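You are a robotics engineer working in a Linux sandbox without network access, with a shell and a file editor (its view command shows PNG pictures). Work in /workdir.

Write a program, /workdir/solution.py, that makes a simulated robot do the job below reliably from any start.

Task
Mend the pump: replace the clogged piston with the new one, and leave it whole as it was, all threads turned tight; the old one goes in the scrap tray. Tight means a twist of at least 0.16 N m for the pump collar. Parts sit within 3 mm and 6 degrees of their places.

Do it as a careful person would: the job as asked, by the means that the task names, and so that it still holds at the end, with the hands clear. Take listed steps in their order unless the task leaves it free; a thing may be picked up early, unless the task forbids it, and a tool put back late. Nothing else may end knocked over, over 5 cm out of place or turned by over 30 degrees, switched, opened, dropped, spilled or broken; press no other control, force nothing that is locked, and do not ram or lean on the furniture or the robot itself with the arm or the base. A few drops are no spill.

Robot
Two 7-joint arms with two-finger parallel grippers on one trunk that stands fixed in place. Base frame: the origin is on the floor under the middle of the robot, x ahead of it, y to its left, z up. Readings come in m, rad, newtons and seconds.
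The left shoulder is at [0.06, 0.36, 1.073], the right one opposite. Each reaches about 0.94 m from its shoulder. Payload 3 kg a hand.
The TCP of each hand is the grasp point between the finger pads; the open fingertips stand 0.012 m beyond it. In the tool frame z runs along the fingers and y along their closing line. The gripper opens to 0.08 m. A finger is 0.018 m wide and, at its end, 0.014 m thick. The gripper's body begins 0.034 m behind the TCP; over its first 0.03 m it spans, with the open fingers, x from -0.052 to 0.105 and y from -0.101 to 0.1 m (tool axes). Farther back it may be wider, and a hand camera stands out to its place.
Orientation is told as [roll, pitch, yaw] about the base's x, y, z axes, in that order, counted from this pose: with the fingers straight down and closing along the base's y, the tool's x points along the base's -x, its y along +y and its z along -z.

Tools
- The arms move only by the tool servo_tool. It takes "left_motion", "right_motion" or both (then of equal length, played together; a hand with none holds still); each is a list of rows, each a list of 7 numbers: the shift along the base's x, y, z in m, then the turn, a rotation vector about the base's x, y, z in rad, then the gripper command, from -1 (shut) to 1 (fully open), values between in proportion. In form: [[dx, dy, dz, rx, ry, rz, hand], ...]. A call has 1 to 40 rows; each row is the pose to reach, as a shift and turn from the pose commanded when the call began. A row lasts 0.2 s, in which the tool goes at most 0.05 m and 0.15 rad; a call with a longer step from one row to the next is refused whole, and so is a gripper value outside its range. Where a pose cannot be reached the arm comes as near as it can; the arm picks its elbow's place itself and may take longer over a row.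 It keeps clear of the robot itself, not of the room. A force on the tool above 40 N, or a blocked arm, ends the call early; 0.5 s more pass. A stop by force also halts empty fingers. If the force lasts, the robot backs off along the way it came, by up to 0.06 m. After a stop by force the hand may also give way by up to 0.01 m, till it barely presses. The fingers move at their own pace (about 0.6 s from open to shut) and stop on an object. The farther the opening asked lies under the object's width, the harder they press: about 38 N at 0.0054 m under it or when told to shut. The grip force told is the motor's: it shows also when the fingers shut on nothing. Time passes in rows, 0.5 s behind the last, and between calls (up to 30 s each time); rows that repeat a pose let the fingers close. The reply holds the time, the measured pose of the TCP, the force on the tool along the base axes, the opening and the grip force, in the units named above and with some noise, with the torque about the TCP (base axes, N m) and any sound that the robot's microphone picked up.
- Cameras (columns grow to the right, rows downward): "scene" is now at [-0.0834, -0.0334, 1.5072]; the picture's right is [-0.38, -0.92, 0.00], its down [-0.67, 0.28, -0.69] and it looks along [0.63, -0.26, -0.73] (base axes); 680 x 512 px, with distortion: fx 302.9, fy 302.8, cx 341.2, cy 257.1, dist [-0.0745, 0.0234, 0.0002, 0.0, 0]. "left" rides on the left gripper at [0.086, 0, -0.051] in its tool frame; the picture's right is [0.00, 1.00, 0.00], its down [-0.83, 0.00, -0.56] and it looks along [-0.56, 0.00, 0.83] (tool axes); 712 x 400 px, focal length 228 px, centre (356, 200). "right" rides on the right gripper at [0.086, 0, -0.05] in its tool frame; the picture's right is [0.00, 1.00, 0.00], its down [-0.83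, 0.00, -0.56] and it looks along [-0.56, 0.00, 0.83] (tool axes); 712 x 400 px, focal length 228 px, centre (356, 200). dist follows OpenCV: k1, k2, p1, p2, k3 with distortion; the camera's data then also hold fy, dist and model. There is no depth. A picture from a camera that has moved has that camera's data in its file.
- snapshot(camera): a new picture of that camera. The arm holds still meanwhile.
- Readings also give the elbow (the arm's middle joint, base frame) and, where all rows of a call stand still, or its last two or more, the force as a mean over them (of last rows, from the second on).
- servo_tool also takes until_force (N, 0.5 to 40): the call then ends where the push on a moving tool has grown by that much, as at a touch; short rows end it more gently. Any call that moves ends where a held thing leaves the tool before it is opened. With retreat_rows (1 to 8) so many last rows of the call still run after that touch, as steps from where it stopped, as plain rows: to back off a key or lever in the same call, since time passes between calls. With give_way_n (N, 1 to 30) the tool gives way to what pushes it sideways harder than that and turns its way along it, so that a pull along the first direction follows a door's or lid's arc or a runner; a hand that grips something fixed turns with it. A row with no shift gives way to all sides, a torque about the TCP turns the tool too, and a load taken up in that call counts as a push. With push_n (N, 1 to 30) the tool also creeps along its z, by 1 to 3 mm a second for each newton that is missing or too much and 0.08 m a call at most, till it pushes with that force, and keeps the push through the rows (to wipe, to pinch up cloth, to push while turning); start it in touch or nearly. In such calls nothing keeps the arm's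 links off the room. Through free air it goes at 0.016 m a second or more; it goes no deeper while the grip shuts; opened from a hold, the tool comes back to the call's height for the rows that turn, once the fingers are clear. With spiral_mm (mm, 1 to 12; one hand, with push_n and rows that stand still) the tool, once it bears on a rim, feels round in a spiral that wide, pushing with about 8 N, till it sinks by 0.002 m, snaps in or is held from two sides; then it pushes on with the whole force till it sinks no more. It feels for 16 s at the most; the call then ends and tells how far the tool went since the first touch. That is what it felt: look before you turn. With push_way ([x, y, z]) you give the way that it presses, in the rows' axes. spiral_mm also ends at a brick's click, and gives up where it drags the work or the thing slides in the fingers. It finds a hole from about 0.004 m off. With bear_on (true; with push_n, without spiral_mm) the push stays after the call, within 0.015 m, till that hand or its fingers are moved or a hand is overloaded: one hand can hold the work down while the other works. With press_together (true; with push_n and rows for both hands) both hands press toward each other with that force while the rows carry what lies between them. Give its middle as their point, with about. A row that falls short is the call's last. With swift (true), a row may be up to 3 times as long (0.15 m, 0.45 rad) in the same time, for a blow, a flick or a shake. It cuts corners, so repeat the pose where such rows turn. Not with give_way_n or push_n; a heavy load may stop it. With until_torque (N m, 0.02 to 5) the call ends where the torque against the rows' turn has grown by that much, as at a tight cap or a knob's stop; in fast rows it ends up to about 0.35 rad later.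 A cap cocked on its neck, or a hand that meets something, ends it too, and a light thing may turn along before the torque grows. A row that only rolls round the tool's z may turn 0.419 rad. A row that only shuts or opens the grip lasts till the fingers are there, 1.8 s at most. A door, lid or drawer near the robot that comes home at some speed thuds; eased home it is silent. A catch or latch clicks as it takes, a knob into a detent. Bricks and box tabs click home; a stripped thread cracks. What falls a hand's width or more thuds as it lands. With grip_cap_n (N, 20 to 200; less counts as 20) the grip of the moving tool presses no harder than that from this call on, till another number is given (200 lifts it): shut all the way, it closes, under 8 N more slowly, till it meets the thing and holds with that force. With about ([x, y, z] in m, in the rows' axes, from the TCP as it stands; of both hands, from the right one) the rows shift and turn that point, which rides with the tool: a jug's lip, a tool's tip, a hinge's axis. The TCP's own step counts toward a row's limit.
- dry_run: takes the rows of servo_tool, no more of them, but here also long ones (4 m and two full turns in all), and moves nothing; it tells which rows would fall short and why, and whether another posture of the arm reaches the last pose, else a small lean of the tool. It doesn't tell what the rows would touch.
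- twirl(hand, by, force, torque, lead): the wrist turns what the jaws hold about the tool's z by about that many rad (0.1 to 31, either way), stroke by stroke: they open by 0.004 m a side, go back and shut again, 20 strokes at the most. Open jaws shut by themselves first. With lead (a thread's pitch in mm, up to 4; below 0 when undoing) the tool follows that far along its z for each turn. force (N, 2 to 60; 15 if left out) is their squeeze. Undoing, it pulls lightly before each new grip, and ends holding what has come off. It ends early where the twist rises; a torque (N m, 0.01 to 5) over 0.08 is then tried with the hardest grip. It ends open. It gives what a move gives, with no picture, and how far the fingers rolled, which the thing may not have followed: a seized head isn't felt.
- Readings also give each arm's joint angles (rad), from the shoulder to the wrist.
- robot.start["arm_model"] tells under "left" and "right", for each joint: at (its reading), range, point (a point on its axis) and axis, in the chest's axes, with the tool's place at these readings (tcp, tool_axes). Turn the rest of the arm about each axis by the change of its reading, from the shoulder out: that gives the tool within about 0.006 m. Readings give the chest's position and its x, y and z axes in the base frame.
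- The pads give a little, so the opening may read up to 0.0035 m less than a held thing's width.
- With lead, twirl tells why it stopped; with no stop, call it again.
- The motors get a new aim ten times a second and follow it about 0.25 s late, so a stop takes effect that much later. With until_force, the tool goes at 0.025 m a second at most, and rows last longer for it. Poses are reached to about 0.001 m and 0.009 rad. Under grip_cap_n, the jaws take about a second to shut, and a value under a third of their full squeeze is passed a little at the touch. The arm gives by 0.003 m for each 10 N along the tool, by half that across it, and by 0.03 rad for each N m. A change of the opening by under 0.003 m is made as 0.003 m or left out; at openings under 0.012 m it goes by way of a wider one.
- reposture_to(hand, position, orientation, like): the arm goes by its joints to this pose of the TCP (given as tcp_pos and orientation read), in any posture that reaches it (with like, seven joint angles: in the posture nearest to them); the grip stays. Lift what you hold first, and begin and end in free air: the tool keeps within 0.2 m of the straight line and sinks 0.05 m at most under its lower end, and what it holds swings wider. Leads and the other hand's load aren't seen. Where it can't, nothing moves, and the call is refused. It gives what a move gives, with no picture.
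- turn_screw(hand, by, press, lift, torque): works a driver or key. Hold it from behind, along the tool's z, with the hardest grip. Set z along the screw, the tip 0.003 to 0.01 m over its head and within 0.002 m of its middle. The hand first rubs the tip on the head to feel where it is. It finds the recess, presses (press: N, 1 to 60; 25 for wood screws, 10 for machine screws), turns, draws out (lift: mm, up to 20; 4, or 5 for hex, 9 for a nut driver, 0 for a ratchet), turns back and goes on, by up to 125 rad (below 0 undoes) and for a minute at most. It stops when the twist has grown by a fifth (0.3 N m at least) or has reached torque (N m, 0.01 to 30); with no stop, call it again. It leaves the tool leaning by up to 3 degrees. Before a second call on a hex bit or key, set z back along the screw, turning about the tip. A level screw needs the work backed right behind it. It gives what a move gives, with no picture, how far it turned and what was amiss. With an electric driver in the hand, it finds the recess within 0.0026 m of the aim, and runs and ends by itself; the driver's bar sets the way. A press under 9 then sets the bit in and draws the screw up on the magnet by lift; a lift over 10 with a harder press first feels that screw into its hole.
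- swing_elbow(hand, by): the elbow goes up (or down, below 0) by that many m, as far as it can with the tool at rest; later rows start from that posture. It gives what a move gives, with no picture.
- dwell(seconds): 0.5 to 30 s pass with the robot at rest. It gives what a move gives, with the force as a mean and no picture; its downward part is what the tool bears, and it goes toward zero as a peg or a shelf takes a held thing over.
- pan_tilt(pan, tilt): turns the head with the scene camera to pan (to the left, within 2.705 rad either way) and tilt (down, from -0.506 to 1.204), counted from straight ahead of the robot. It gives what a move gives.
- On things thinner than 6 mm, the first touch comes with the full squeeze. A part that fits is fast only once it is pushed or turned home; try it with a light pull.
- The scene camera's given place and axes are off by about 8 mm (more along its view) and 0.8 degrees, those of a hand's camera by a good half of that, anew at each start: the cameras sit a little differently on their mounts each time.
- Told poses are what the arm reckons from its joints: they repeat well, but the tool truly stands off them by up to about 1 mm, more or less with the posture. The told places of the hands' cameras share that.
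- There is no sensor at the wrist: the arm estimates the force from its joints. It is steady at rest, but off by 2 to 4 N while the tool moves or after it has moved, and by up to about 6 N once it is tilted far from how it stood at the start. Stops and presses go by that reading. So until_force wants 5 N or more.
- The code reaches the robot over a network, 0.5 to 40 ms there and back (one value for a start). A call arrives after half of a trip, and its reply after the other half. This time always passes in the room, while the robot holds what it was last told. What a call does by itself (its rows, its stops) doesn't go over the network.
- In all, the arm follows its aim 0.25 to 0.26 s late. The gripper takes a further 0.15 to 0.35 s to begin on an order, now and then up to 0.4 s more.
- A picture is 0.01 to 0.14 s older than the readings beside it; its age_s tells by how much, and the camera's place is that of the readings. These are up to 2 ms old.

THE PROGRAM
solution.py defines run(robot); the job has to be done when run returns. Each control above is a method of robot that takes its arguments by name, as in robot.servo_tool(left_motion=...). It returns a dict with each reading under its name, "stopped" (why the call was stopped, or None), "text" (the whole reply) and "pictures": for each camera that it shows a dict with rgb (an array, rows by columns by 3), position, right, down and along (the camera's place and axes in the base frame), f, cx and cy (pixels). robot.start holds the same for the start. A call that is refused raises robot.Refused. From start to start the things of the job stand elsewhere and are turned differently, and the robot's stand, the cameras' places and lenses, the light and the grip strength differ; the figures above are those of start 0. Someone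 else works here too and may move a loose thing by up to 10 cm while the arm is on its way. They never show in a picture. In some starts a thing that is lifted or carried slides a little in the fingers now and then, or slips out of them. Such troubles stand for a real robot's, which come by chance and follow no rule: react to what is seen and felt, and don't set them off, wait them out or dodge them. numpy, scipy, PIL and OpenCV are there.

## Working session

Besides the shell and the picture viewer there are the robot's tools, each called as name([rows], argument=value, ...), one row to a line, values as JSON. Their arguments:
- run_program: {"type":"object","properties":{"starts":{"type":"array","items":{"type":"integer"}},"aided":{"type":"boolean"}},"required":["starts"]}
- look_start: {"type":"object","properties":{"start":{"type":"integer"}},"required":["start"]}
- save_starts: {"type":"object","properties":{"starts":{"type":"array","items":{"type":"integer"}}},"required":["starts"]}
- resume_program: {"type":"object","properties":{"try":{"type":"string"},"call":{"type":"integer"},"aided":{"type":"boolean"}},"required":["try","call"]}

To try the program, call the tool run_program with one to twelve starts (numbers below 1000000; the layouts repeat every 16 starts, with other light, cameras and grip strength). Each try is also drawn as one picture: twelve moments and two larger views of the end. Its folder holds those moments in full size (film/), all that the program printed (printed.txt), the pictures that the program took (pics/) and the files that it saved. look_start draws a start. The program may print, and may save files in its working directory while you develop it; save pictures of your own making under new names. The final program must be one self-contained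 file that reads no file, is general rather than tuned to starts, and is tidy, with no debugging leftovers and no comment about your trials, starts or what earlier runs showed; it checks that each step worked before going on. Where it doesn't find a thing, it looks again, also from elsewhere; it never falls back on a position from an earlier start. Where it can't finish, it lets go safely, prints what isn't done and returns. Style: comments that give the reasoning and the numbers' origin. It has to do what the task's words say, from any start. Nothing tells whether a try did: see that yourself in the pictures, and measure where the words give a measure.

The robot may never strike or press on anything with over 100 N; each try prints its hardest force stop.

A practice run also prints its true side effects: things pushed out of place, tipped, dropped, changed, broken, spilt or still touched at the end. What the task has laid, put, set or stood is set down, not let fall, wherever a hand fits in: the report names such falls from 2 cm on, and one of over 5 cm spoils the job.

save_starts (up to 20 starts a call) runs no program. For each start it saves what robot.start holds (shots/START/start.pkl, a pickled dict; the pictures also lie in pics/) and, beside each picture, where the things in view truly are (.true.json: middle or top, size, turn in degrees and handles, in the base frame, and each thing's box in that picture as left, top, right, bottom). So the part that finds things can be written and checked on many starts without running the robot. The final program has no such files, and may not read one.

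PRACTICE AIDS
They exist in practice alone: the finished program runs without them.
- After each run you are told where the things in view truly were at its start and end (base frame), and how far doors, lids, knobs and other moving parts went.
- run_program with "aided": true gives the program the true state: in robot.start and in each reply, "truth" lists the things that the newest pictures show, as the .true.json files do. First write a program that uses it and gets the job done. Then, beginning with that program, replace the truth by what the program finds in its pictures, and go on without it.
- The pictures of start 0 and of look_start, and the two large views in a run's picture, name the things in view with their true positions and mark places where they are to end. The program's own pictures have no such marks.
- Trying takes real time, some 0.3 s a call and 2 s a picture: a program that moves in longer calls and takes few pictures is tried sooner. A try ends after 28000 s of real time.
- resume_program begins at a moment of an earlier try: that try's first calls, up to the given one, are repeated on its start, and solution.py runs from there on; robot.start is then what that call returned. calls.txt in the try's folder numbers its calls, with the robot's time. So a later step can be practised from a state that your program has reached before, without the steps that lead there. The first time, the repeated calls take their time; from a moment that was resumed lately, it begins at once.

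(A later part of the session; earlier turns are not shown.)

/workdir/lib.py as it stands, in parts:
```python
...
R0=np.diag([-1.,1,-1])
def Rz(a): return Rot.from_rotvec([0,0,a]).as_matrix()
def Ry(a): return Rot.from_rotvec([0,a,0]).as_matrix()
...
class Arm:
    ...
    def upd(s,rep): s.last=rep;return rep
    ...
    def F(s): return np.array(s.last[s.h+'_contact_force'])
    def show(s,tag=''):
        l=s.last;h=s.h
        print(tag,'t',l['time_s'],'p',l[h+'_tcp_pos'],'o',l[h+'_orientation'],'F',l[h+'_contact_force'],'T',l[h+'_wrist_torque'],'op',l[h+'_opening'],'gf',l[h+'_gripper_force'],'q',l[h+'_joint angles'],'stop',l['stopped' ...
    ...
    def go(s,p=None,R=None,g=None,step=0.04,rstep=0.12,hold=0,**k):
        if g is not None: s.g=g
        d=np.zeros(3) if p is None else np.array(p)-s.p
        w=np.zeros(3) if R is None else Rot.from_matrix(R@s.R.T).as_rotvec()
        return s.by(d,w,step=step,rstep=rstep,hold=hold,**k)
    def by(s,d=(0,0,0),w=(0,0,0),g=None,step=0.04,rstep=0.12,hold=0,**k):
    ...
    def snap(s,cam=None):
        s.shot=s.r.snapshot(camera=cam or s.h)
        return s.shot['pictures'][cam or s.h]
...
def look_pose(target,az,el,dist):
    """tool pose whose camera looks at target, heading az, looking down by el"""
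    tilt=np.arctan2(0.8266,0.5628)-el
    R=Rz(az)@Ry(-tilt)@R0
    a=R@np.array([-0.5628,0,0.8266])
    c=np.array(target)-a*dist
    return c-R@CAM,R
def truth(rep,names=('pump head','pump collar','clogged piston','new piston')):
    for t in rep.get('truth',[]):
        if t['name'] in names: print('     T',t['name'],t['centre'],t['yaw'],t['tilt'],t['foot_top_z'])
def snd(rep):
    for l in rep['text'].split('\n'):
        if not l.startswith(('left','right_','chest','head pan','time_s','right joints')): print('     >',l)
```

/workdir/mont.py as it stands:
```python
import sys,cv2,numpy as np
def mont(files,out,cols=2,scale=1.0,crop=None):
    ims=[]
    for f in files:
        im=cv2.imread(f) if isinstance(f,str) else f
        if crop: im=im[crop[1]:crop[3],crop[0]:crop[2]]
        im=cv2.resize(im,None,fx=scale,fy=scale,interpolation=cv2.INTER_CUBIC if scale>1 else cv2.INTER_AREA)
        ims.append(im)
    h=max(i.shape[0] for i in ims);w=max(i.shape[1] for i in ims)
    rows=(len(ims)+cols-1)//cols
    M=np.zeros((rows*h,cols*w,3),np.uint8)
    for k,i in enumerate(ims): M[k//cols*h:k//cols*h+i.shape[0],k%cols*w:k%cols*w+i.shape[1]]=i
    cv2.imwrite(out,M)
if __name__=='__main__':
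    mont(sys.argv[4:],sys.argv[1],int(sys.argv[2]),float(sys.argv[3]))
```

View /workdir/v/a.png

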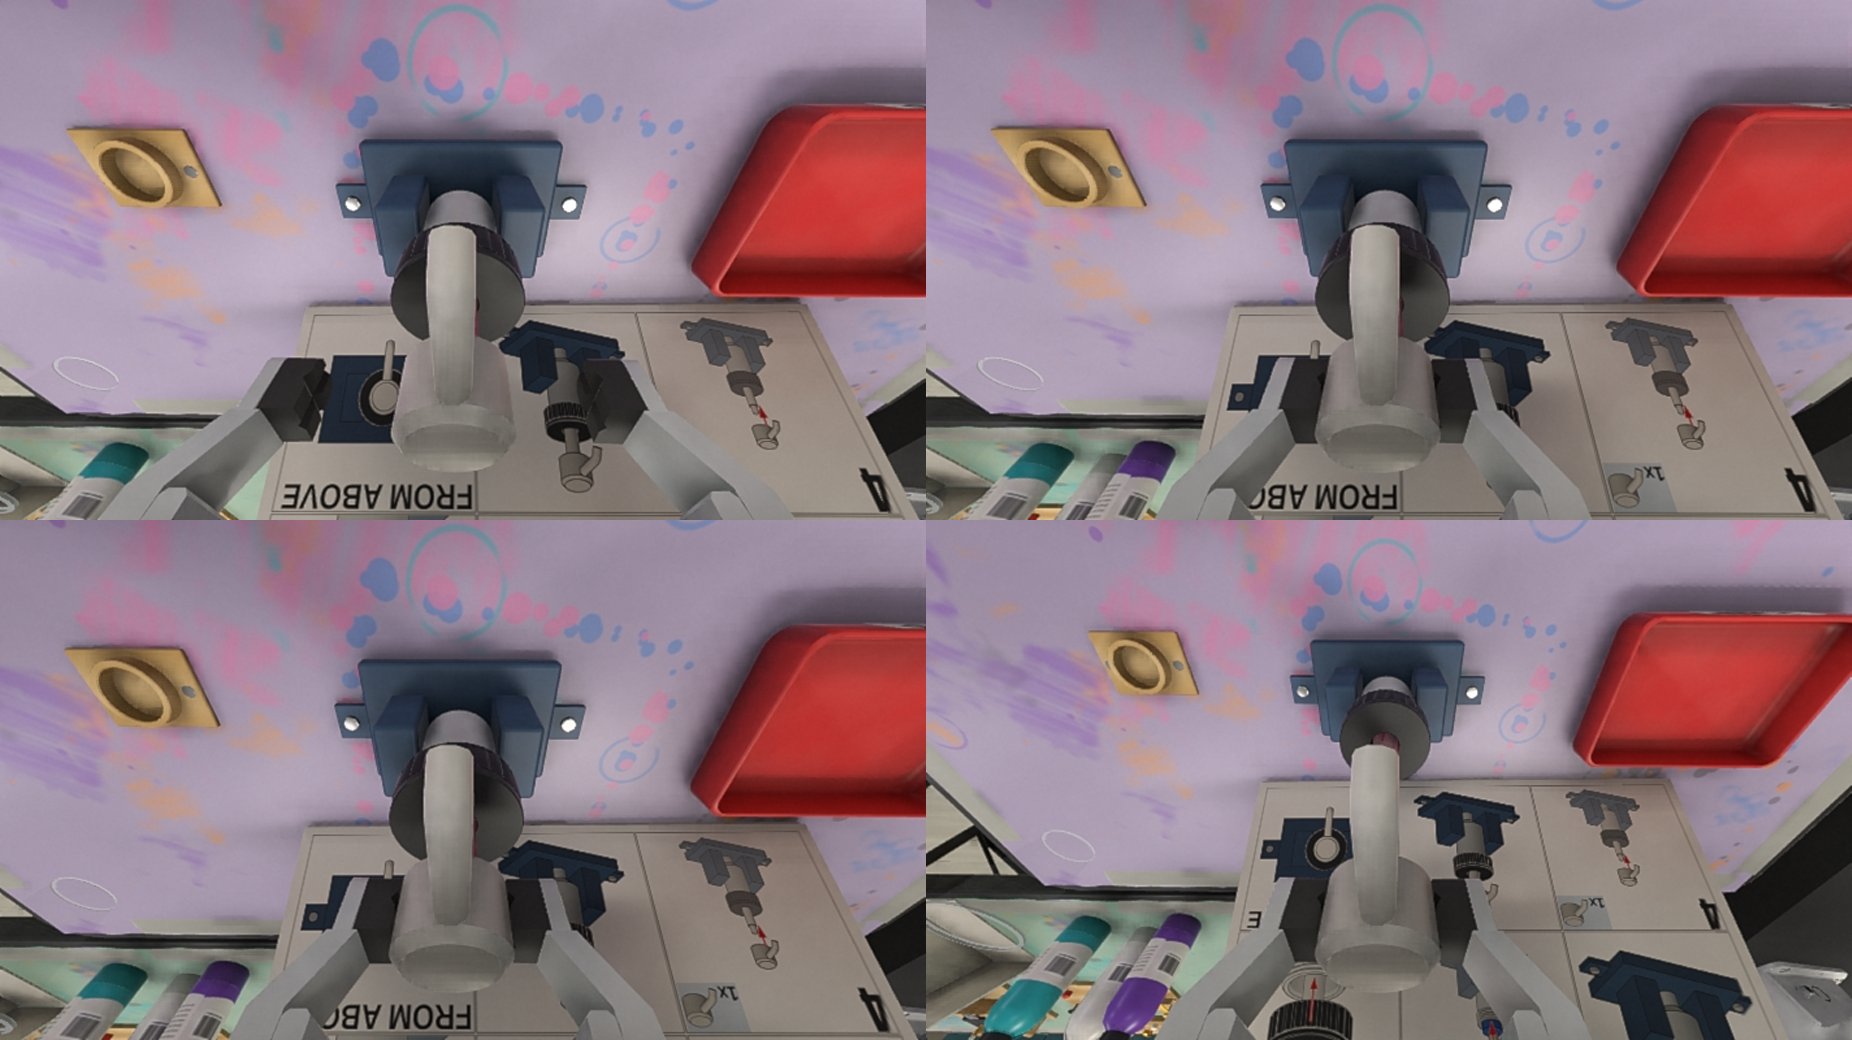

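```bash
cd /workdir; cat > e1.py <<'E'
def run(robot):
    A=Arm(robot,'right');L=Arm(robot,'left')
    L.go([0.45,0.35,1.2])
    A.last=L.last
    x,y=0.75,-0.21
    R=Rz(np.pi/2)@R0
    A.go([x,y,0.96],R);A.go([x,y,0.888],R,hold=2);A.go([x,y,0.888],R,hold=2);A.show()
    A.by(g=-1,hold=4);A.show('grip')
    A.by([0,0,0.02],step=0.003);snd(A.last);A.by([0,0,0.03]);A.show()
    A.go([x-0.17,y-0.115,0.93]);A.go([x-0.17,y-0.115,0.77],hold=2);A.show()
    A.by([0,0,-0.02],step=0.002,until_force=6);A.show('down');snd(A.last)
    A.by(g=0.4,hold=3);A.by([0,0,0.06]);A.snap();truth(A.shot)
    A.by([0,0,0.13],g=1)
    R=R0
    A.go([x,y,0.93],R);A.snap();A.go([x,y,0.87],R,hold=2);A.go([x,y,0.862],R,hold=2);A.show();A.snap()
    A.by([0,0,-0.03],step=0.001,until_force=6);A.show('palm');snd(A.last);A.snap()
    A.by([0,0,0.003]);A.show()
E
cat lib.py e1.py > solution.py
```

```text
(no output)
```

run_program(starts=[0], aided=true)

```text
start 0: the program ran to its end; ended at 36 s after 22 calls; force stops 0; side effects: none; picture: runs/006_start0/film.png
truly, at the start (base frame, m): new piston middle [0.851, -0.356, 0.782], turned -106.0 degrees; pump collar middle [0.75, -0.21, 0.834], turned 0.0 degrees; pump head middle [0.75, -0.23, 0.884], turned 0.0 degrees; clogged piston middle [0.75, -0.21, 0.84], turned 0.0 degrees; scrap top [0.49, -0.21, 0.744], turned 0.0 degrees; leaflet middle [0.671, -0.022, 0.873], turned 1.0 degrees; scrap tray middle [0.49, -0.21, 0.755], turned 0.0 degrees; leaflet middle [0.705, 0.201, 0.873], turned -180.0 degrees
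truly, at the end (base frame, m): new piston middle [0.851, -0.356, 0.782], turned -106.0 degrees; pump collar middle [0.75, -0.21, 0.834], turned 0.0 degrees; pump head middle [0.58, -0.344, 0.752], turned 0.0 degrees; clogged piston middle [0.75, -0.21, 0.84], turned 0.0 degrees; scrap top [0.49, -0.21, 0.744], turned 0.0 degrees; leaflet middle [0.671, -0.022, 0.873], turned 1.0 degrees; scrap tray middle [0.49, -0.21, 0.755], turned 0.0 degrees; splash guard middle [0.41, 0.343, 0.793], turned -180.0 degrees; splash guard middle [0.41, 0.378, 0.793], turned -180.0 degrees; splash guard middle [0.41, 0.412, 0.793], turned -180.0 degrees; splash guard middle [0.41, 0.447, 0.793], turned -180.0 degrees; leaflet middle [0.705, 0.201, 0.873], turned -180.0 degrees
 t 9.9 p [0.7504, -0.2101, 0.8876] o [0.007, 0.0, 1.569] F [-2.1, 1.3, 0.3] T [-0.34, -0.23, 0.11] op 0.0801 gf 0.1 q [0.042, 0.703, 0.213, 1.531, -0.169, 0.932, -1.262] stop None
grip t 12.2 p [0.7501, -0.21, 0.8877] o [0.007, 0.0, 1.569] F [-3.9, 1.5, 0.2] T [-0.36, -0.3, 0.08] op 0.0314 gf 37.8 q [0.042, 0.703, 0.213, 1.532, -0.169, 0.93, -1.262] stop None
     > heard: pop
 t 14.9 p [0.7503, -0.2104, 0.9367] o [0.009, 0.0, 1.569] F [-1.3, 1.0, -0.2] T [-0.26, -0.07, 0.18] op 0.0314 gf 37.7 q [0.035, 0.637, 0.225, 1.511, -0.154, 1.019, -1.271] stop None
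 t 18.5 p [0.5806, -0.3249, 0.7709] o [0.007, 0.0, 1.571] F [-2.1, 0.6, 1.1] T [-0.11, -0.28, 0.05] op 0.0314 gf 38.0 q [-0.101, 0.51, 0.143, 2.281, -0.194, 0.368, -1.365] stop None
down t 21.1 p [0.5814, -0.3245, 0.7555] o [0.007, 0.0, 1.571] F [-0.6, 1.1, 1.4] T [-0.31, -0.05, 0.07] op 0.0314 gf 37.8 q [-0.093, 0.552, 0.133, 2.265, -0.206, 0.342, -1.354] stop stopped in row 10 (right hand): the force on the tool changed by as much as was asked; the commanded pose now lies on the row's line, as far along as the tool got
     > stopped in row 10 (right hand): the force on the tool changed by as much as was asked; the commanded pose now lies on the row's line, as far along as the tool got
     T new piston [0.851, -0.356, 0.782] -106.0 0 [0.74, 0.825]
     T pump collar [0.75, -0.21, 0.834] 0.0 0 [0.824, 0.844]
     T pump head [0.58, -0.344, 0.752] 0.0 0 [0.74, 0.764]
     T clogged piston [0.75, -0.21, 0.84] 0.0 0 [0.798, 0.883]
 t 31.0 p [0.7504, -0.2101, 0.8618] o [0.003, 0.002, 0.001] F [0.2, 1.1, -1.6] T [-0.45, -0.03, 0.11] op 0.0801 gf 0.0 q [0.168, 0.73, 0.056, 1.545, -0.044, 0.871, 0.236] stop None
palm t 34.9 p [0.7506, -0.2099, 0.8489] o [0.003, 0.002, 0.001] F [-1.9, 0.7, 2.1] T [-0.36, -0.03, 0.07] op 0.0801 gf 0.0 q [0.169, 0.752, 0.054, 1.541, -0.045, 0.85, 0.236] stop stopped in row 17 (right hand): the force on the tool changed by as much as was asked; the commanded pose now lies on the row's line, as far along as the tool got
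     > stopped in row 17 (right hand): the force on the tool changed by as much as was asked; the commanded pose now lies on the row's line, as far along as the tool got
 t 35.8 p [0.75, -0.21, 0.8518] o [0.003, 0.002, 0.001] F [-0.7, 0.3, 0.4] T [-0.34, -0.03, 0.06] op 0.0801 gf 0.0 q [0.169, 0.747, 0.054, 1.543, -0.044, 0.855, 0.236] stop None
```

```bash
cd /workdir; cat > e1.py <<'E'
def run(robot):
    A=Arm(robot,'right')
    A.by([0,0,-0.001],hold=1)
    A.by(g=-1,hold=4);A.show('grip');A.snap()
    for i in range(3):
        A.by(w=[0,0,0.05],hold=2);A.show('turn');snd(A.last)
    for i in range(4):
        A.by(w=[0,0,0.5],hold=2);A.show('turn');snd(A.last);A.snap();truth(A.shot,['pump collar'])
    A.by(g=1,hold=3);A.by(w=[0,0,-2.15]);A.show()
    for i in range(8):
        A.upd(robot.twirl(hand='right',by=-3.0,force=30,lead=-3));A.show('twirl');snd(A.last);A.snap();truth(A.shot,['pump collar','clogged piston'])
        if A.last['right_gripper_force']>5: break
E
cat lib.py e1.py > solution.py
```

```text
(no output)
```

resume_program(try="runs/006_start0", call=22, aided=true)

```text
start 0: the program ran to its end; ended at 190 s after 28 calls; force stops 0; side effects: wj collar is still touched; picture: runs/007_start0/film.png
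truly, at the start (base frame, m): new piston middle [0.851, -0.356, 0.782], turned -106.0 degrees; pump collar middle [0.75, -0.21, 0.834], turned 0.0 degrees; pump head middle [0.75, -0.23, 0.884], turned 0.0 degrees; clogged piston middle [0.75, -0.21, 0.84], turned 0.0 degrees; scrap top [0.49, -0.21, 0.744], turned 0.0 degrees; leaflet middle [0.671, -0.022, 0.873], turned 1.0 degrees; scrap tray middle [0.49, -0.21, 0.755], turned 0.0 degrees; leaflet middle [0.705, 0.201, 0.873], turned -180.0 degrees
truly, at the end (base frame, m): new piston middle [0.851, -0.356, 0.782], turned -106.0 degrees; pump collar middle [0.75, -0.21, 0.849], turned 43.0 degrees; pump head middle [0.58, -0.344, 0.752], turned 0.0 degrees; clogged piston middle [0.75, -0.21, 0.84], turned 0.0 degrees; scrap top [0.49, -0.21, 0.744], turned 0.0 degrees; leaflet middle [0.671, -0.022, 0.873], turned 1.0 degrees; scrap tray middle [0.49, -0.21, 0.755], turned 0.0 degrees; splash guard middle [0.41, 0.343, 0.793], turned -180.0 degrees; splash guard middle [0.41, 0.378, 0.793], turned -180.0 degrees; splash guard middle [0.41, 0.412, 0.793], turned -180.0 degrees; splash guard middle [0.41, 0.447, 0.793], turned -180.0 degrees; leaflet middle [0.705, 0.201, 0.873], turned -180.0 degrees
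r [0.75, -0.21, 0.835] 123.0 0 [0.825, 0.845]
 t 56.0 p [0.7503, -0.2095, 0.8513] o [0.0, 0.004, -0.002] F [1.0, 0.4, 1.6] T [-0.21, 0.06, 0.12] op 0.0798 gf 0.0 q [0.18, 0.749, 0.044, 1.539, -0.037, 0.859, 0.236] stop None
twirl t 67.5 p [0.75, -0.2101, 0.8525] o [0.004, -0.002, 3.004] F [-1.4, 0.5, 1.0] T [-0.4, -0.25, 0.01] op 0.0666 gf 0.0 q [-0.236, 0.843, 0.569, 1.522, -0.527, 0.934, -2.505] stop None
     > fingers rolled: -3.002
     > strokes: 2
     T pump collar [0.75, -0.21, 0.837] -65.0 0 [0.827, 0.847]
     T clogged piston [0.75, -0.21, 0.84] 0.0 0 [0.798, 0.883]
twirl t 96.4 p [0.7496, -0.2101, 0.8539] o [0.003, 0.005, 2.866] F [0.3, 0.9, -0.2] T [-0.31, -0.09, 0.15] op 0.0666 gf 0.0 q [-0.204, 0.822, 0.525, 1.531, -0.489, 0.918, -2.384] stop None
     > fingers rolled: -3.002
     > strokes: 3
     T pump collar [0.75, -0.21, 0.838] 107.0 0 [0.828, 0.848]
     T clogged piston [0.75, -0.21, 0.84] 0.0 0 [0.798, 0.883]
twirl t 115.3 p [0.7506, -0.2097, 0.8555] o [0.0, 0.002, -2.508] F [-0.5, 1.1, 1.1] T [-0.29, -0.11, 0.19] op 0.0666 gf 0.2 q [-0.305, 0.878, 0.665, 1.515, -0.614, 0.965, -3.234] stop None
     > fingers rolled: -3.002
     > strokes: 2
     T pump collar [0.75, -0.21, 0.84] -80.0 0 [0.83, 0.85]
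     T clogged piston [0.75, -0.21, 0.84] 0.0 0 [0.798, 0.883]
twirl t 144.1 p [0.7501, -0.21, 0.8568] o [-0.004, 0.005, -2.65] F [-2.1, -0.2, 0.1] T [-0.11, -0.23, 0.15] op 0.0666 gf 0.0 q [-0.288, 0.859, 0.635, 1.524, -0.581, 0.949, -3.11] stop None
     > fingers rolled: -3.002
     > strokes: 3
     T pump collar [0.75, -0.21, 0.841] 91.0 0 [0.831, 0.851]
     T clogged piston [0.75, -0.21, 0.84] 0.0 0 [0.798, 0.883]
twirl t 173.4 p [0.7501, -0.2101, 0.8586] o [-0.005, 0.0, -2.786] F [-0.6, 0.8, 1.1] T [-0.36, -0.16, 0.12] op 0.0666 gf 0.0 q [-0.267, 0.846, 0.609, 1.522, -0.548, 0.949, -2.99] stop None
     > fingers rolled: -3.002
     > strokes: 3
     T pump collar [0.75, -0.21, 0.842] -97.0 0 [0.832, 0.852]
     T clogged piston [0.75, -0.21, 0.84] 0.0 0 [0.798, 0.883]
twirl t 189.9 p [0.7501, -0.2098, 0.8647] o [-0.003, 0.002, -2.437] F [-2.7, -0.7, 1.2] T [-0.13, -0.27, 0.19] op 0.0526 gf 28.0 q [-0.307, 0.86, 0.667, 1.517, -0.597, 0.976, -3.316] stop it has come off its thread and is still held
     > fingers rolled: -2.443
     > strokes: 2
     > stopped: it has come off its thread and is still held
     T pump collar [0.75, -0.21, 0.849] 43.0 0 [0.838, 0.859]
     T clogged piston [0.75, -0.21, 0.84] 0.0 0 [0.798, 0.883]
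```

```bash
cd /workdir; sed 's/ q \[.*\]//' runs/007_start0/printed.txt | head -14; python3 -c "
from vt import *
import glob
fs=sorted(glob.glob('runs/007_start0/pics/*right.png'));print(fs)
mont([fs[1],fs[-1]],'v/a.png',2,1.3)
"
```

```text
grip t 38.7 p [0.7503, -0.21, 0.8506] o [0.004, 0.001, 0.002] F [-0.8, 0.0, -0.6] T [-0.2, -0.04, 0.01] op 0.0526 gf 37.8 stop None
turn t 39.9 p [0.7502, -0.21, 0.8506] o [0.005, 0.002, 0.042] F [-1.3, 0.2, 0.9] T [-0.22, -0.17, -0.09] op 0.0526 gf 37.2 stop None
turn t 41.0 p [0.7502, -0.21, 0.8506] o [0.007, 0.002, 0.089] F [-1.3, 1.0, 1.9] T [-0.25, -0.32, -0.05] op 0.0526 gf 37.8 stop None
turn t 42.1 p [0.7502, -0.21, 0.8506] o [0.007, 0.003, 0.138] F [0.4, 1.7, 0.7] T [-0.2, -0.05, -0.1] op 0.0526 gf 37.9 stop None
turn t 44.0 p [0.7502, -0.2099, 0.8509] o [0.005, 0.003, 0.651] F [-1.3, 1.5, 1.7] T [-0.3, -0.2, 0.18] op 0.0526 gf 38.3 stop None
     T pump collar [0.75, -0.21, 0.835] 37.0 0 [0.824, 0.845]
turn t 46.0 p [0.75, -0.2098, 0.8514] o [0.004, 0.0, 1.15] F [0.1, 0.2, 2.6] T [0.07, 0.15, 0.1] op 0.0526 gf 38.3 stop None
     T pump collar [0.75, -0.21, 0.835] 66.0 0 [0.825, 0.845]
turn t 48.0 p [0.75, -0.2098, 0.8516] o [0.005, 0.003, 1.649] F [-0.4, 1.4, 3.5] T [-0.36, -0.13, 0.08] op 0.0526 gf 38.1 stop None
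     T pump collar [0.75, -0.21, 0.835] 94.0 0 [0.825, 0.845]
turn t 50.0 p [0.7499, -0.2099, 0.8519] o [0.003, 0.002, 2.15] F [-0.3, 0.4, 2.9] T [-0.27, -0.06, 0.04] op 0.0526 gf 38.4 stop None
     T pump collar [0.75, -0.21, 0.835] 123.0 0 [0.825, 0.845]
 t 56.0 p [0.7503, -0.2095, 0.8513] o [0.0, 0.004, -0.002] F [1.0, 0.4, 1.6] T [-0.21, 0.06, 0.12] op 0.0798 gf 0.0 stop None
twirl t 67.5 p [0.75, -0.2101, 0.8525] o [0.004, -0.002, 3.004] F [-1.4, 0.5, 1.0] T [-0.4, -0.25, 0.01] op 0.0666 gf 0.0 stop None
['runs/007_start0/pics/032_right.png', 'runs/007_start0/pics/038_right.png', 'runs/007_start0/pics/041_right.png', 'runs/007_start0/pics/043_right.png', 'runs/007_start0/pics/045_right.png', 'runs/007_start0/pics/051_right.png', 'runs/007_start0/pics/054_right.png', 'runs/007_start0/pics/057_right.png', 'runs/007_start0/pics/060_right.png', 'runs/007_start0/pics/063_right.png', 'runs/007_start0/pics/066_right.png']
```

View /workdir/v/a.png

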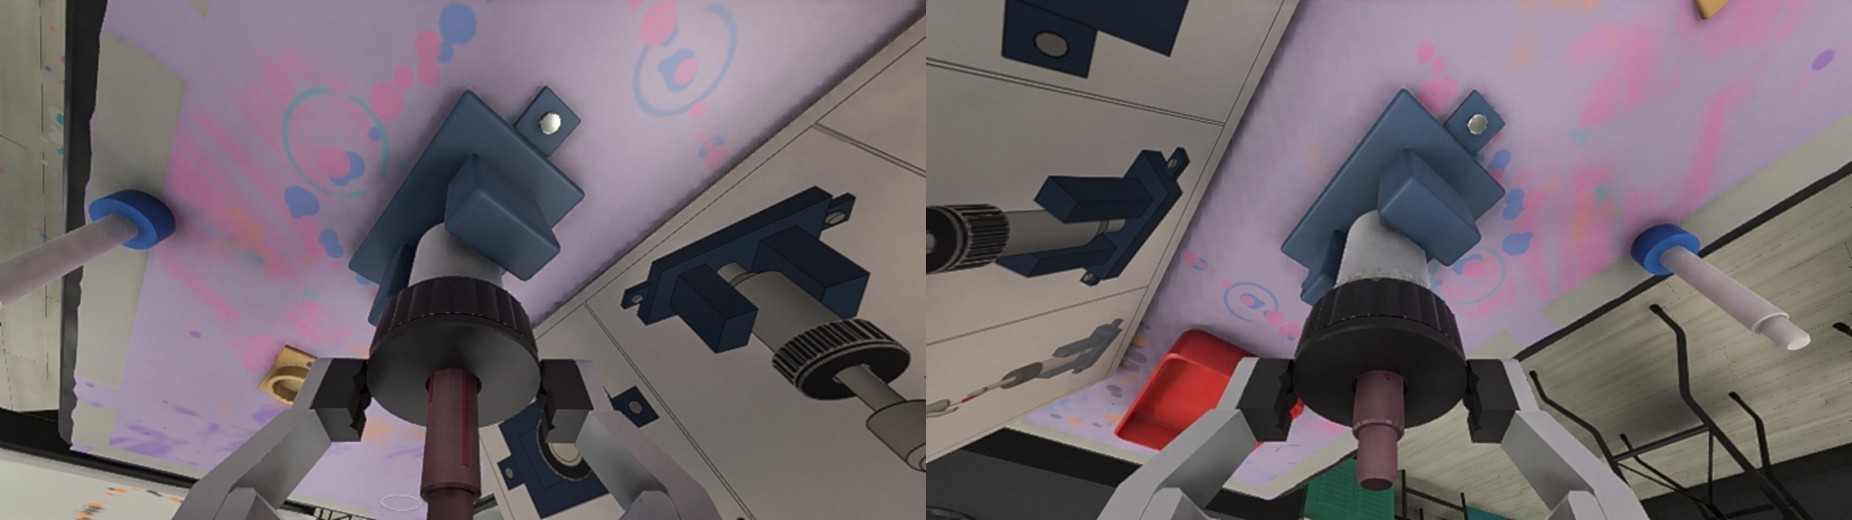

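```bash
cd /workdir; tail -3 runs/007_start0/calls.txt; cat > e1.py <<'E'
def run(robot):
    A=Arm(robot,'right');A.g=-1
    x,y=0.75,-0.21
    A.by([0,0,0.05],step=0.005);A.show('lift');snd(A.last)
    A.by([0,0,0.03]);A.snap();truth(A.shot)
    A.by(w=[0,0,-(2*np.pi-2.437)+0.0]);A.show()
    A.go([x-0.03,y-0.125,0.94],Rz(np.pi/2)@R0);A.go([x-0.03,y-0.125,0.78]);A.show()
    A.by([0,0,-0.03],step=0.002,until_force=6);A.show('down');snd(A.last)
    A.by(g=1,hold=3);A.by([0,0,0.06]);A.snap();truth(A.shot)
    A.by([0,0,0.12])
    A.go([x,y,0.93],R0);A.snap();A.go([x,y,0.88],R0,hold=2);A.go([x,y,0.865],R0,hold=2);A.show();A.snap()
    A.by(g=-1,hold=4);A.show('grip');A.snap();truth(A.shot)
    for i in range(8):
        A.by([0,0,0.006],step=0.002,hold=2);A.show('up');snd(A.last)
    A.by([0,0,0.04]);A.snap();truth(A.shot)
    A.go([x-0.26,y,0.95]);A.go([x-0.26,y,0.83]);A.show()
    A.by([0,0,-0.03],step=0.002,until_force=6);A.show('down');snd(A.last)
    A.by(g=0,hold=3);A.by([0,0,0.1]);A.snap();truth(A.shot)
    A.go([x-0.1,y,0.95],g=1)
    for az,el,d in [(0,0.97,0.16),(0,1.3,0.16),(1.57,0.6,0.15)]:
        p,R=look_pose([x,y,0.83],az,el,d);A.go(p,R);A.show();A.snap()
E
cat lib.py e1.py > solution.py
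```

```text
48 173.4 s snapshot
49 189.9 s twirl
50 189.9 s snapshot
```

resume_program(try="runs/007_start0", call=49, aided=true)

```text
start 0: the program ran to its end; ended at 249 s after 41 calls; force stops 0; side effects: none; picture: runs/008_start0/film.png
truly, at the start (base frame, m): new piston middle [0.851, -0.356, 0.782], turned -106.0 degrees; pump collar middle [0.75, -0.21, 0.834], turned 0.0 degrees; pump head middle [0.75, -0.23, 0.884], turned 0.0 degrees; clogged piston middle [0.75, -0.21, 0.84], turned 0.0 degrees; scrap top [0.49, -0.21, 0.744], turned 0.0 degrees; leaflet middle [0.671, -0.022, 0.873], turned 1.0 degrees; scrap tray middle [0.49, -0.21, 0.755], turned 0.0 degrees; leaflet middle [0.705, 0.201, 0.873], turned -180.0 degrees
truly, at the end (base frame, m): new piston middle [0.851, -0.356, 0.782], turned -106.0 degrees; pump collar middle [0.721, -0.335, 0.75], turned -80.0 degrees; pump head middle [0.58, -0.344, 0.752], turned 0.0 degrees; clogged piston middle [0.491, -0.21, 0.786], turned 0.0 degrees; scrap top [0.49, -0.21, 0.744], turned 0.0 degrees; leaflet middle [0.671, -0.022, 0.873], turned 1.0 degrees; scrap tray middle [0.49, -0.21, 0.755], turned 0.0 degrees; splash guard middle [0.41, 0.343, 0.793], turned -180.0 degrees; splash guard middle [0.41, 0.378, 0.793], turned -180.0 degrees; splash guard middle [0.41, 0.412, 0.793], turned -180.0 degrees; splash guard middle [0.41, 0.447, 0.793], turned -180.0 degrees
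61, 1.545, -0.049, 0.913, 0.241] stop None
up t 227.1 p [0.7497, -0.2101, 0.8949] o [0.0, 0.0, 0.0] F [-1.1, 0.6, 0.7] T [-0.32, -0.29, 0.21] op 0.0132 gf 38.3 q [0.164, 0.675, 0.061, 1.545, -0.049, 0.923, 0.241] stop None
up t 228.6 p [0.7498, -0.2101, 0.9005] o [0.0, 0.0, 0.0] F [-0.3, -0.3, 0.3] T [-0.02, -0.12, 0.13] op 0.0132 gf 37.8 q [0.164, 0.668, 0.061, 1.543, -0.047, 0.932, 0.241] stop None
up t 230.1 p [0.7496, -0.2101, 0.9065] o [0.0, 0.0, 0.0] F [-2.1, 0.7, -0.6] T [-0.28, -0.23, 0.16] op 0.0132 gf 37.9 q [0.164, 0.66, 0.061, 1.541, -0.047, 0.942, 0.241] stop None
up t 231.7 p [0.7496, -0.21, 0.9128] o [0.0, 0.0, 0.0] F [-1.5, 1.3, -1.9] T [-0.32, -0.2, 0.19] op 0.0132 gf 37.4 q [0.164, 0.649, 0.061, 1.539, -0.047, 0.953, 0.241] stop None
     T new piston [0.851, -0.356, 0.782] -106.0 0 [0.74, 0.825]
     T pump collar [0.721, -0.335, 0.75] -80.0 0 [0.74, 0.76]
     T pump head [0.58, -0.344, 0.752] 0.0 0 [0.74, 0.764]
     T clogged piston [0.75, -0.211, 0.929] 0.0 0 [0.886, 0.971]
 t 235.5 p [0.4902, -0.2102, 0.831] o [0.0, 0.0, 0.0] F [-0.5, 0.3, -0.1] T [-0.4, -0.16, 0.16] op 0.0132 gf 38.2 q [0.216, 0.218, 0.108, 2.545, -0.065, 0.38, 0.382] stop None
down t 238.5 p [0.4901, -0.2099, 0.8105] o [0.0, 0.0, 0.0] F [-2.1, 0.4, 0.4] T [-0.27, -0.18, 0.17] op 0.0132 gf 37.7 q [0.225, 0.279, 0.096, 2.536, -0.084, 0.328, 0.396] stop stopped in row 12 (right hand): the force on the tool changed by as much as was asked; the commanded pose now lies on the row's line, as far along as the tool got
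     > stopped in row 12 (right hand): the force on the tool changed by as much as was asked; the commanded pose now lies on the row's line, as far along as the tool got
     T new piston [0.851, -0.356, 0.782] -106.0 0 [0.74, 0.825]
     T pump collar [0.721, -0.335, 0.75] -80.0 0 [0.74, 0.76]
     T pump head [0.58, -0.344, 0.752] 0.0 0 [0.74, 0.764]
     T clogged piston [0.491, -0.21, 0.786] 0.0 0 [0.744, 0.829]
 t 244.0 p [0.7462, -0.2103, 0.9123] o [0.004, -0.002, -0.002] F [-1.8, 1.2, -0.8] T [-0.4, -0.16, 0.26] op 0.0801 gf 0.1 q [0.155, 0.641, 0.072, 1.559, -0.051, 0.942, 0.244] stop None
 t 245.4 p [0.7726, -0.2096, 0.909] o [0.003, 0.323, 0.005] F [-2.7, 1.0, 1.2] T [-0.17, -0.37, 0.26] op 0.0801 gf 0.0 q [0.152, 1.066, 0.087, 0.771, -0.009, 1.621, 0.201] stop None
 t 248.9 p [0.7498, -0.2357, 0.8992] o [-0.005, -0.375, 1.573] F [-0.2, 2.0, 0.4] T [-0.4, -0.15, 0.17] op 0.0801 gf 0.0 q [-0.335, 0.719, 0.534, 1.627, 0.042, 0.834, -1.522] stop None
```

```bash
cd /workdir; sed 's/ q \[.*\]//' runs/008_start0/printed.txt | grep -v "new pist\|pump head"| head -22; python3 -c "
from vt import *
import glob
fs=sorted(glob.glob('runs/008_start0/pics/*right.png'));print(fs)
mont([fs[1],fs[4],fs[5],fs[-3],fs[-2],fs[-1]],'v/a.png',2,1.3)
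"
```

```text
lift t 192.4 p [0.7505, -0.2105, 0.9146] o [-0.003, 0.001, -2.436] F [-1.4, 0.0, -0.5] T [-0.13, -0.26, 0.25] op 0.0526 gf 37.3 stop None
     T pump collar [0.749, -0.21, 0.928] 51.0 0 [0.917, 0.938]
     T clogged piston [0.75, -0.21, 0.84] 0.0 0 [0.798, 0.883]
 t 200.3 p [0.7498, -0.2098, 0.9446] o [-0.005, 0.003, 0.007] F [-0.9, 1.3, 1.5] T [-0.31, -0.15, 0.22] op 0.0518 gf 34.7 stop None
 t 205.2 p [0.7209, -0.3351, 0.7804] o [-0.004, 0.003, 1.56] F [-0.6, 0.9, 1.3] T [-0.3, -0.11, 0.23] op 0.0518 gf 34.9 stop None
down t 207.6 p [0.7208, -0.3347, 0.7664] o [-0.002, 0.003, 1.56] F [-0.9, 1.7, 1.3] T [-0.45, -0.19, 0.25] op 0.0518 gf 34.7 stop stopped in row 9 (right hand): the force on the tool changed by as much as was asked; the commanded pose now lies on the row's line, as far along as the tool got
     > stopped in row 9 (right hand): the force on the tool changed by as much as was asked; the commanded pose now lies on the row's line, as far along as the tool got
     T pump collar [0.721, -0.335, 0.75] -80.0 0 [0.74, 0.76]
     T clogged piston [0.75, -0.21, 0.84] 0.0 0 [0.798, 0.883]
 t 217.2 p [0.7493, -0.2099, 0.8642] o [0.0, 0.0, 0.0] F [-0.6, 2.4, -0.5] T [-0.56, -0.04, 0.09] op 0.0798 gf 0.1 stop None
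grip t 219.4 p [0.7493, -0.2098, 0.8642] o [0.0, 0.0, 0.0] F [-0.5, 2.3, -0.4] T [-0.54, -0.03, 0.1] op 0.0132 gf 38.3 stop None
     T pump collar [0.721, -0.335, 0.75] -80.0 0 [0.74, 0.76]
     T clogged piston [0.75, -0.21, 0.841] 0.0 0 [0.798, 0.883]
up t 221.0 p [0.7501, -0.2103, 0.8705] o [0.0, 0.0, 0.0] F [-1.6, 0.7, -2.2] T [-0.37, -0.2, 0.16] op 0.0132 gf 38.1 stop None
up t 222.5 p [0.75, -0.2103, 0.8766] o [0.0, 0.0, 0.0] F [-1.5, 1.3, -0.5] T [-0.29, -0.23, 0.08] op 0.0132 gf 37.9 stop None
up t 224.0 p [0.7502, -0.21, 0.8826] o [0.0, 0.0, 0.0] F [-0.8, 0.5, -1.1] T [-0.28, -0.22, 0.17] op 0.0132 gf 38.0 stop None
up t 225.6 p [0.75, -0.2101, 0.8888] o [0.0, 0.0, 0.0] F [-0.8, 1.7, -1.2] T [-0.38, -0.21, 0.22] op 0.0132 gf 38.1 stop None
up t 227.1 p [0.7497, -0.2101, 0.8949] o [0.0, 0.0, 0.0] F [-1.1, 0.6, 0.7] T [-0.32, -0.29, 0.21] op 0.0132 gf 38.3 stop None
up t 228.6 p [0.7498, -0.2101, 0.9005] o [0.0, 0.0, 0.0] F [-0.3, -0.3, 0.3] T [-0.02, -0.12, 0.13] op 0.0132 gf 37.8 stop None
up t 230.1 p [0.7496, -0.2101, 0.9065] o [0.0, 0.0, 0.0] F [-2.1, 0.7, -0.6] T [-0.28, -0.23, 0.16] op 0.0132 gf 37.9 stop None
up t 231.7 p [0.7496, -0.21, 0.9128] o [0.0, 0.0, 0.0] F [-1.5, 1.3, -1.9] T [-0.32, -0.2, 0.19] op 0.0132 gf 37.4 stop None
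     T pump collar [0.721, -0.335, 0.75] -80.0 0 [0.74, 0.76]
['runs/008_start0/pics/070_right.png', 'runs/008_start0/pics/078_right.png', 'runs/008_start0/pics/082_right.png', 'runs/008_start0/pics/085_right.png', 'runs/008_start0/pics/087_right.png', 'runs/008_start0/pics/098_right.png', 'runs/008_start0/pics/105_right.png', 'runs/008_start0/pics/108_right.png', 'runs/008_start0/pics/110_right.png', 'runs/008_start0/pics/112_right.png']
```

View /workdir/v/a.png

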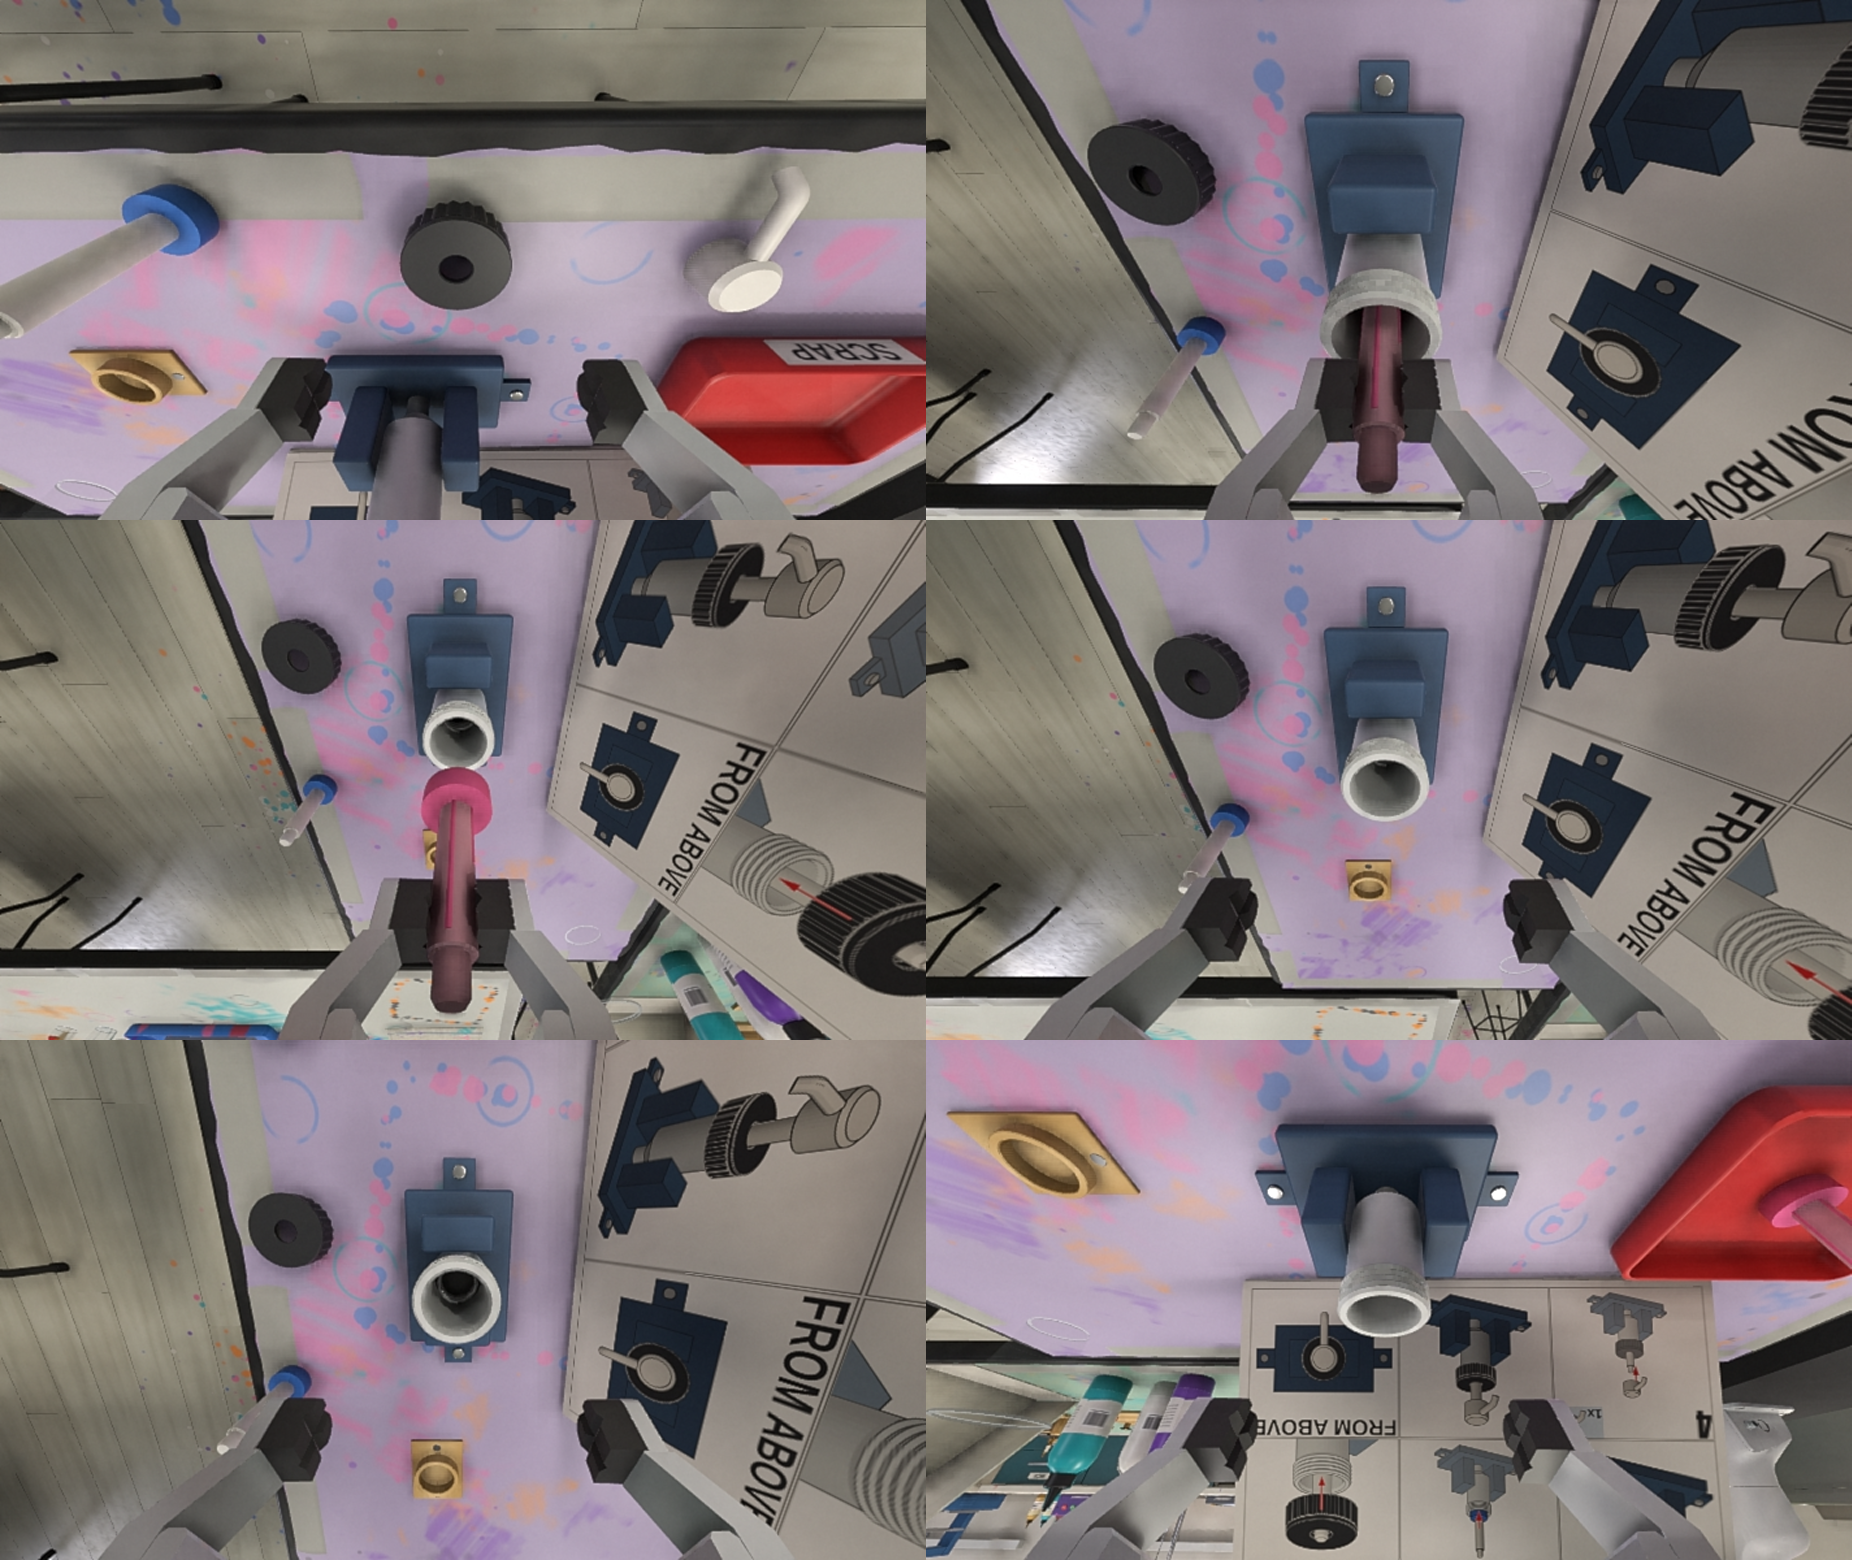

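```bash
cd /workdir; tail -2 runs/008_start0/calls.txt; cat > e1.py <<'E'
def run(robot):
    A=Arm(robot,'right');A.g=0.2
    x,y=0.75,-0.21
    px,py=0.851,-0.356
    A.by([0,0,0.06])
    R=Ry(-0.4)@Rz(np.pi)@R0
    A.go([px-0.05,py,0.93],R);A.show();A.snap()
    A.go([px-0.02,py,0.85],R,hold=1);A.snap();A.go([px,py,0.803],R,step=0.01,hold=2);A.go([px,py,0.803],R,hold=2);A.show();A.snap()
    A.by(g=-1,hold=4);A.show('grip');A.snap();truth(A.shot,['new piston'])
    A.by([0,0,0.13]);A.snap();truth(A.shot,['new piston'])
    A.go([x,y,0.915],R,hold=2);A.go([x,y,0.915],R,hold=2);A.show();A.snap();truth(A.shot,['new piston'])
    for i in range(12):
        A.by([0,0,-0.005],step=0.002,hold=2);A.show('down');snd(A.last)
        if A.F[2]>8: break
    A.snap();truth(A.shot,['new piston'])
    A.by(g=0,hold=3);A.by([0,0,0.06]);A.snap();truth(A.shot,['new piston'])
E
cat lib.py e1.py > solution.py
```

```text
89 248.9 s servo_tool
90 249.0 s snapshot
```

resume_program(try="runs/008_start0", call=89, aided=true)

```text
start 0: the program ran to its end; ended at 287 s after 31 calls; force stops 0; side effects: none; picture: runs/009_start0/film.png
truly, at the start (base frame, m): new piston middle [0.851, -0.356, 0.782], turned -106.0 degrees; pump collar middle [0.75, -0.21, 0.834], turned 0.0 degrees; pump head middle [0.75, -0.23, 0.884], turned 0.0 degrees; clogged piston middle [0.75, -0.21, 0.84], turned 0.0 degrees; scrap top [0.49, -0.21, 0.744], turned 0.0 degrees; leaflet middle [0.671, -0.022, 0.873], turned 1.0 degrees; scrap tray middle [0.49, -0.21, 0.755], turned 0.0 degrees; leaflet middle [0.705, 0.201, 0.873], turned -180.0 degrees
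truly, at the end (base frame, m): new piston middle [0.75, -0.211, 0.84], turned -106.0 degrees; pump collar middle [0.713, -0.334, 0.75], turned -80.0 degrees; pump head middle [0.58, -0.344, 0.752], turned 0.0 degrees; clogged piston middle [0.49, -0.21, 0.786], turned 0.0 degrees; scrap top [0.49, -0.21, 0.744], turned 0.0 degrees; leaflet middle [0.671, -0.022, 0.873], turned 1.0 degrees; scrap tray middle [0.49, -0.21, 0.755], turned 0.0 degrees; splash guard middle [0.41, 0.343, 0.793], turned -180.0 degrees; splash guard middle [0.41, 0.378, 0.793], turned -180.0 degrees; splash guard middle [0.41, 0.412, 0.793], turned -180.0 degrees; splash guard middle [0.41, 0.447, 0.793], turned -180.0 degrees; leaflet middle [0.705, 0.201, 0.873], turned -180.0 degrees
f 38.3 q [-0.236, 0.592, 0.473, 1.84, -0.747, 0.461, -2.395] stop None
     T new piston [0.751, -0.211, 0.895] -106.0 0 [0.852, 0.937]
down t 267.4 p [0.7506, -0.2107, 0.9109] o [0.003, 0.4, 3.138] F [-0.4, 0.7, 0.5] T [-0.28, -0.08, 0.14] op 0.0132 gf 37.4 q [-0.23, 0.599, 0.468, 1.84, -0.754, 0.456, -2.389] stop None
down t 269.0 p [0.7508, -0.2108, 0.9059] o [0.003, 0.4, 3.138] F [0.4, 0.0, 0.4] T [-0.22, -0.07, 0.2] op 0.0132 gf 37.7 q [-0.225, 0.607, 0.459, 1.838, -0.763, 0.447, -2.381] stop None
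down t 270.5 p [0.7507, -0.21, 0.9005] o [0.003, 0.4, 3.138] F [-1.3, 1.7, 1.1] T [-0.35, -0.23, 0.12] op 0.0132 gf 37.8 q [-0.218, 0.616, 0.452, 1.836, -0.771, 0.442, -2.372] stop None
down t 272.0 p [0.75, -0.2102, 0.8951] o [0.003, 0.4, 3.138] F [-0.6, 0.2, 1.7] T [-0.26, -0.04, 0.24] op 0.0132 gf 37.7 q [-0.213, 0.625, 0.443, 1.836, -0.78, 0.431, -2.365] stop None
down t 273.6 p [0.7503, -0.2104, 0.8906] o [0.003, 0.4, 3.138] F [-1.2, -0.3, -0.3] T [-0.23, -0.11, 0.25] op 0.0132 gf 38.3 q [-0.208, 0.632, 0.436, 1.834, -0.789, 0.426, -2.358] stop None
down t 275.1 p [0.7503, -0.2103, 0.8855] o [0.003, 0.4, 3.138] F [0.3, 0.2, 0.0] T [-0.28, 0.08, 0.24] op 0.0132 gf 37.8 q [-0.202, 0.641, 0.429, 1.831, -0.796, 0.419, -2.351] stop None
down t 276.6 p [0.7501, -0.2107, 0.8805] o [0.003, 0.4, 3.138] F [-0.6, -0.6, 0.3] T [-0.02, -0.02, 0.38] op 0.0132 gf 38.1 q [-0.197, 0.651, 0.421, 1.829, -0.805, 0.41, -2.342] stop None
down t 278.2 p [0.7504, -0.2104, 0.8752] o [0.003, 0.4, 3.138] F [-0.7, -0.2, -0.2] T [-0.23, -0.08, 0.31] op 0.0132 gf 38.1 q [-0.19, 0.66, 0.414, 1.826, -0.813, 0.403, -2.335] stop None
down t 279.7 p [0.75, -0.2105, 0.8707] o [0.003, 0.4, 3.138] F [1.8, 0.1, -1.5] T [-0.17, -0.03, 0.08] op 0.0132 gf 38.0 q [-0.185, 0.668, 0.407, 1.824, -0.82, 0.398, -2.328] stop None
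down t 281.2 p [0.7501, -0.2103, 0.8657] o [0.003, 0.4, 3.138] F [1.8, 1.0, 1.9] T [-0.26, 0.22, 0.1] op 0.0132 gf 37.9 q [-0.18, 0.677, 0.398, 1.82, -0.827, 0.391, -2.321] stop None
down t 282.8 p [0.7501, -0.2104, 0.8613] o [0.003, 0.4, 3.138] F [0.2, -0.6, 1.5] T [-0.15, -0.13, 0.2] op 0.0132 gf 38.1 q [-0.175, 0.686, 0.391, 1.819, -0.836, 0.384, -2.314] stop None
down t 284.3 p [0.7502, -0.2103, 0.8612] o [0.003, 0.4, 3.138] F [-1.4, -1.2, 9.3] T [-0.2, -0.01, 0.21] op 0.0132 gf 38.1 q [-0.175, 0.686, 0.391, 1.817, -0.836, 0.382, -2.313] stop None
     T new piston [0.751, -0.21, 0.84] -106.0 0 [0.798, 0.883]
     T new piston [0.75, -0.211, 0.84] -106.0 0 [0.798, 0.883]
```

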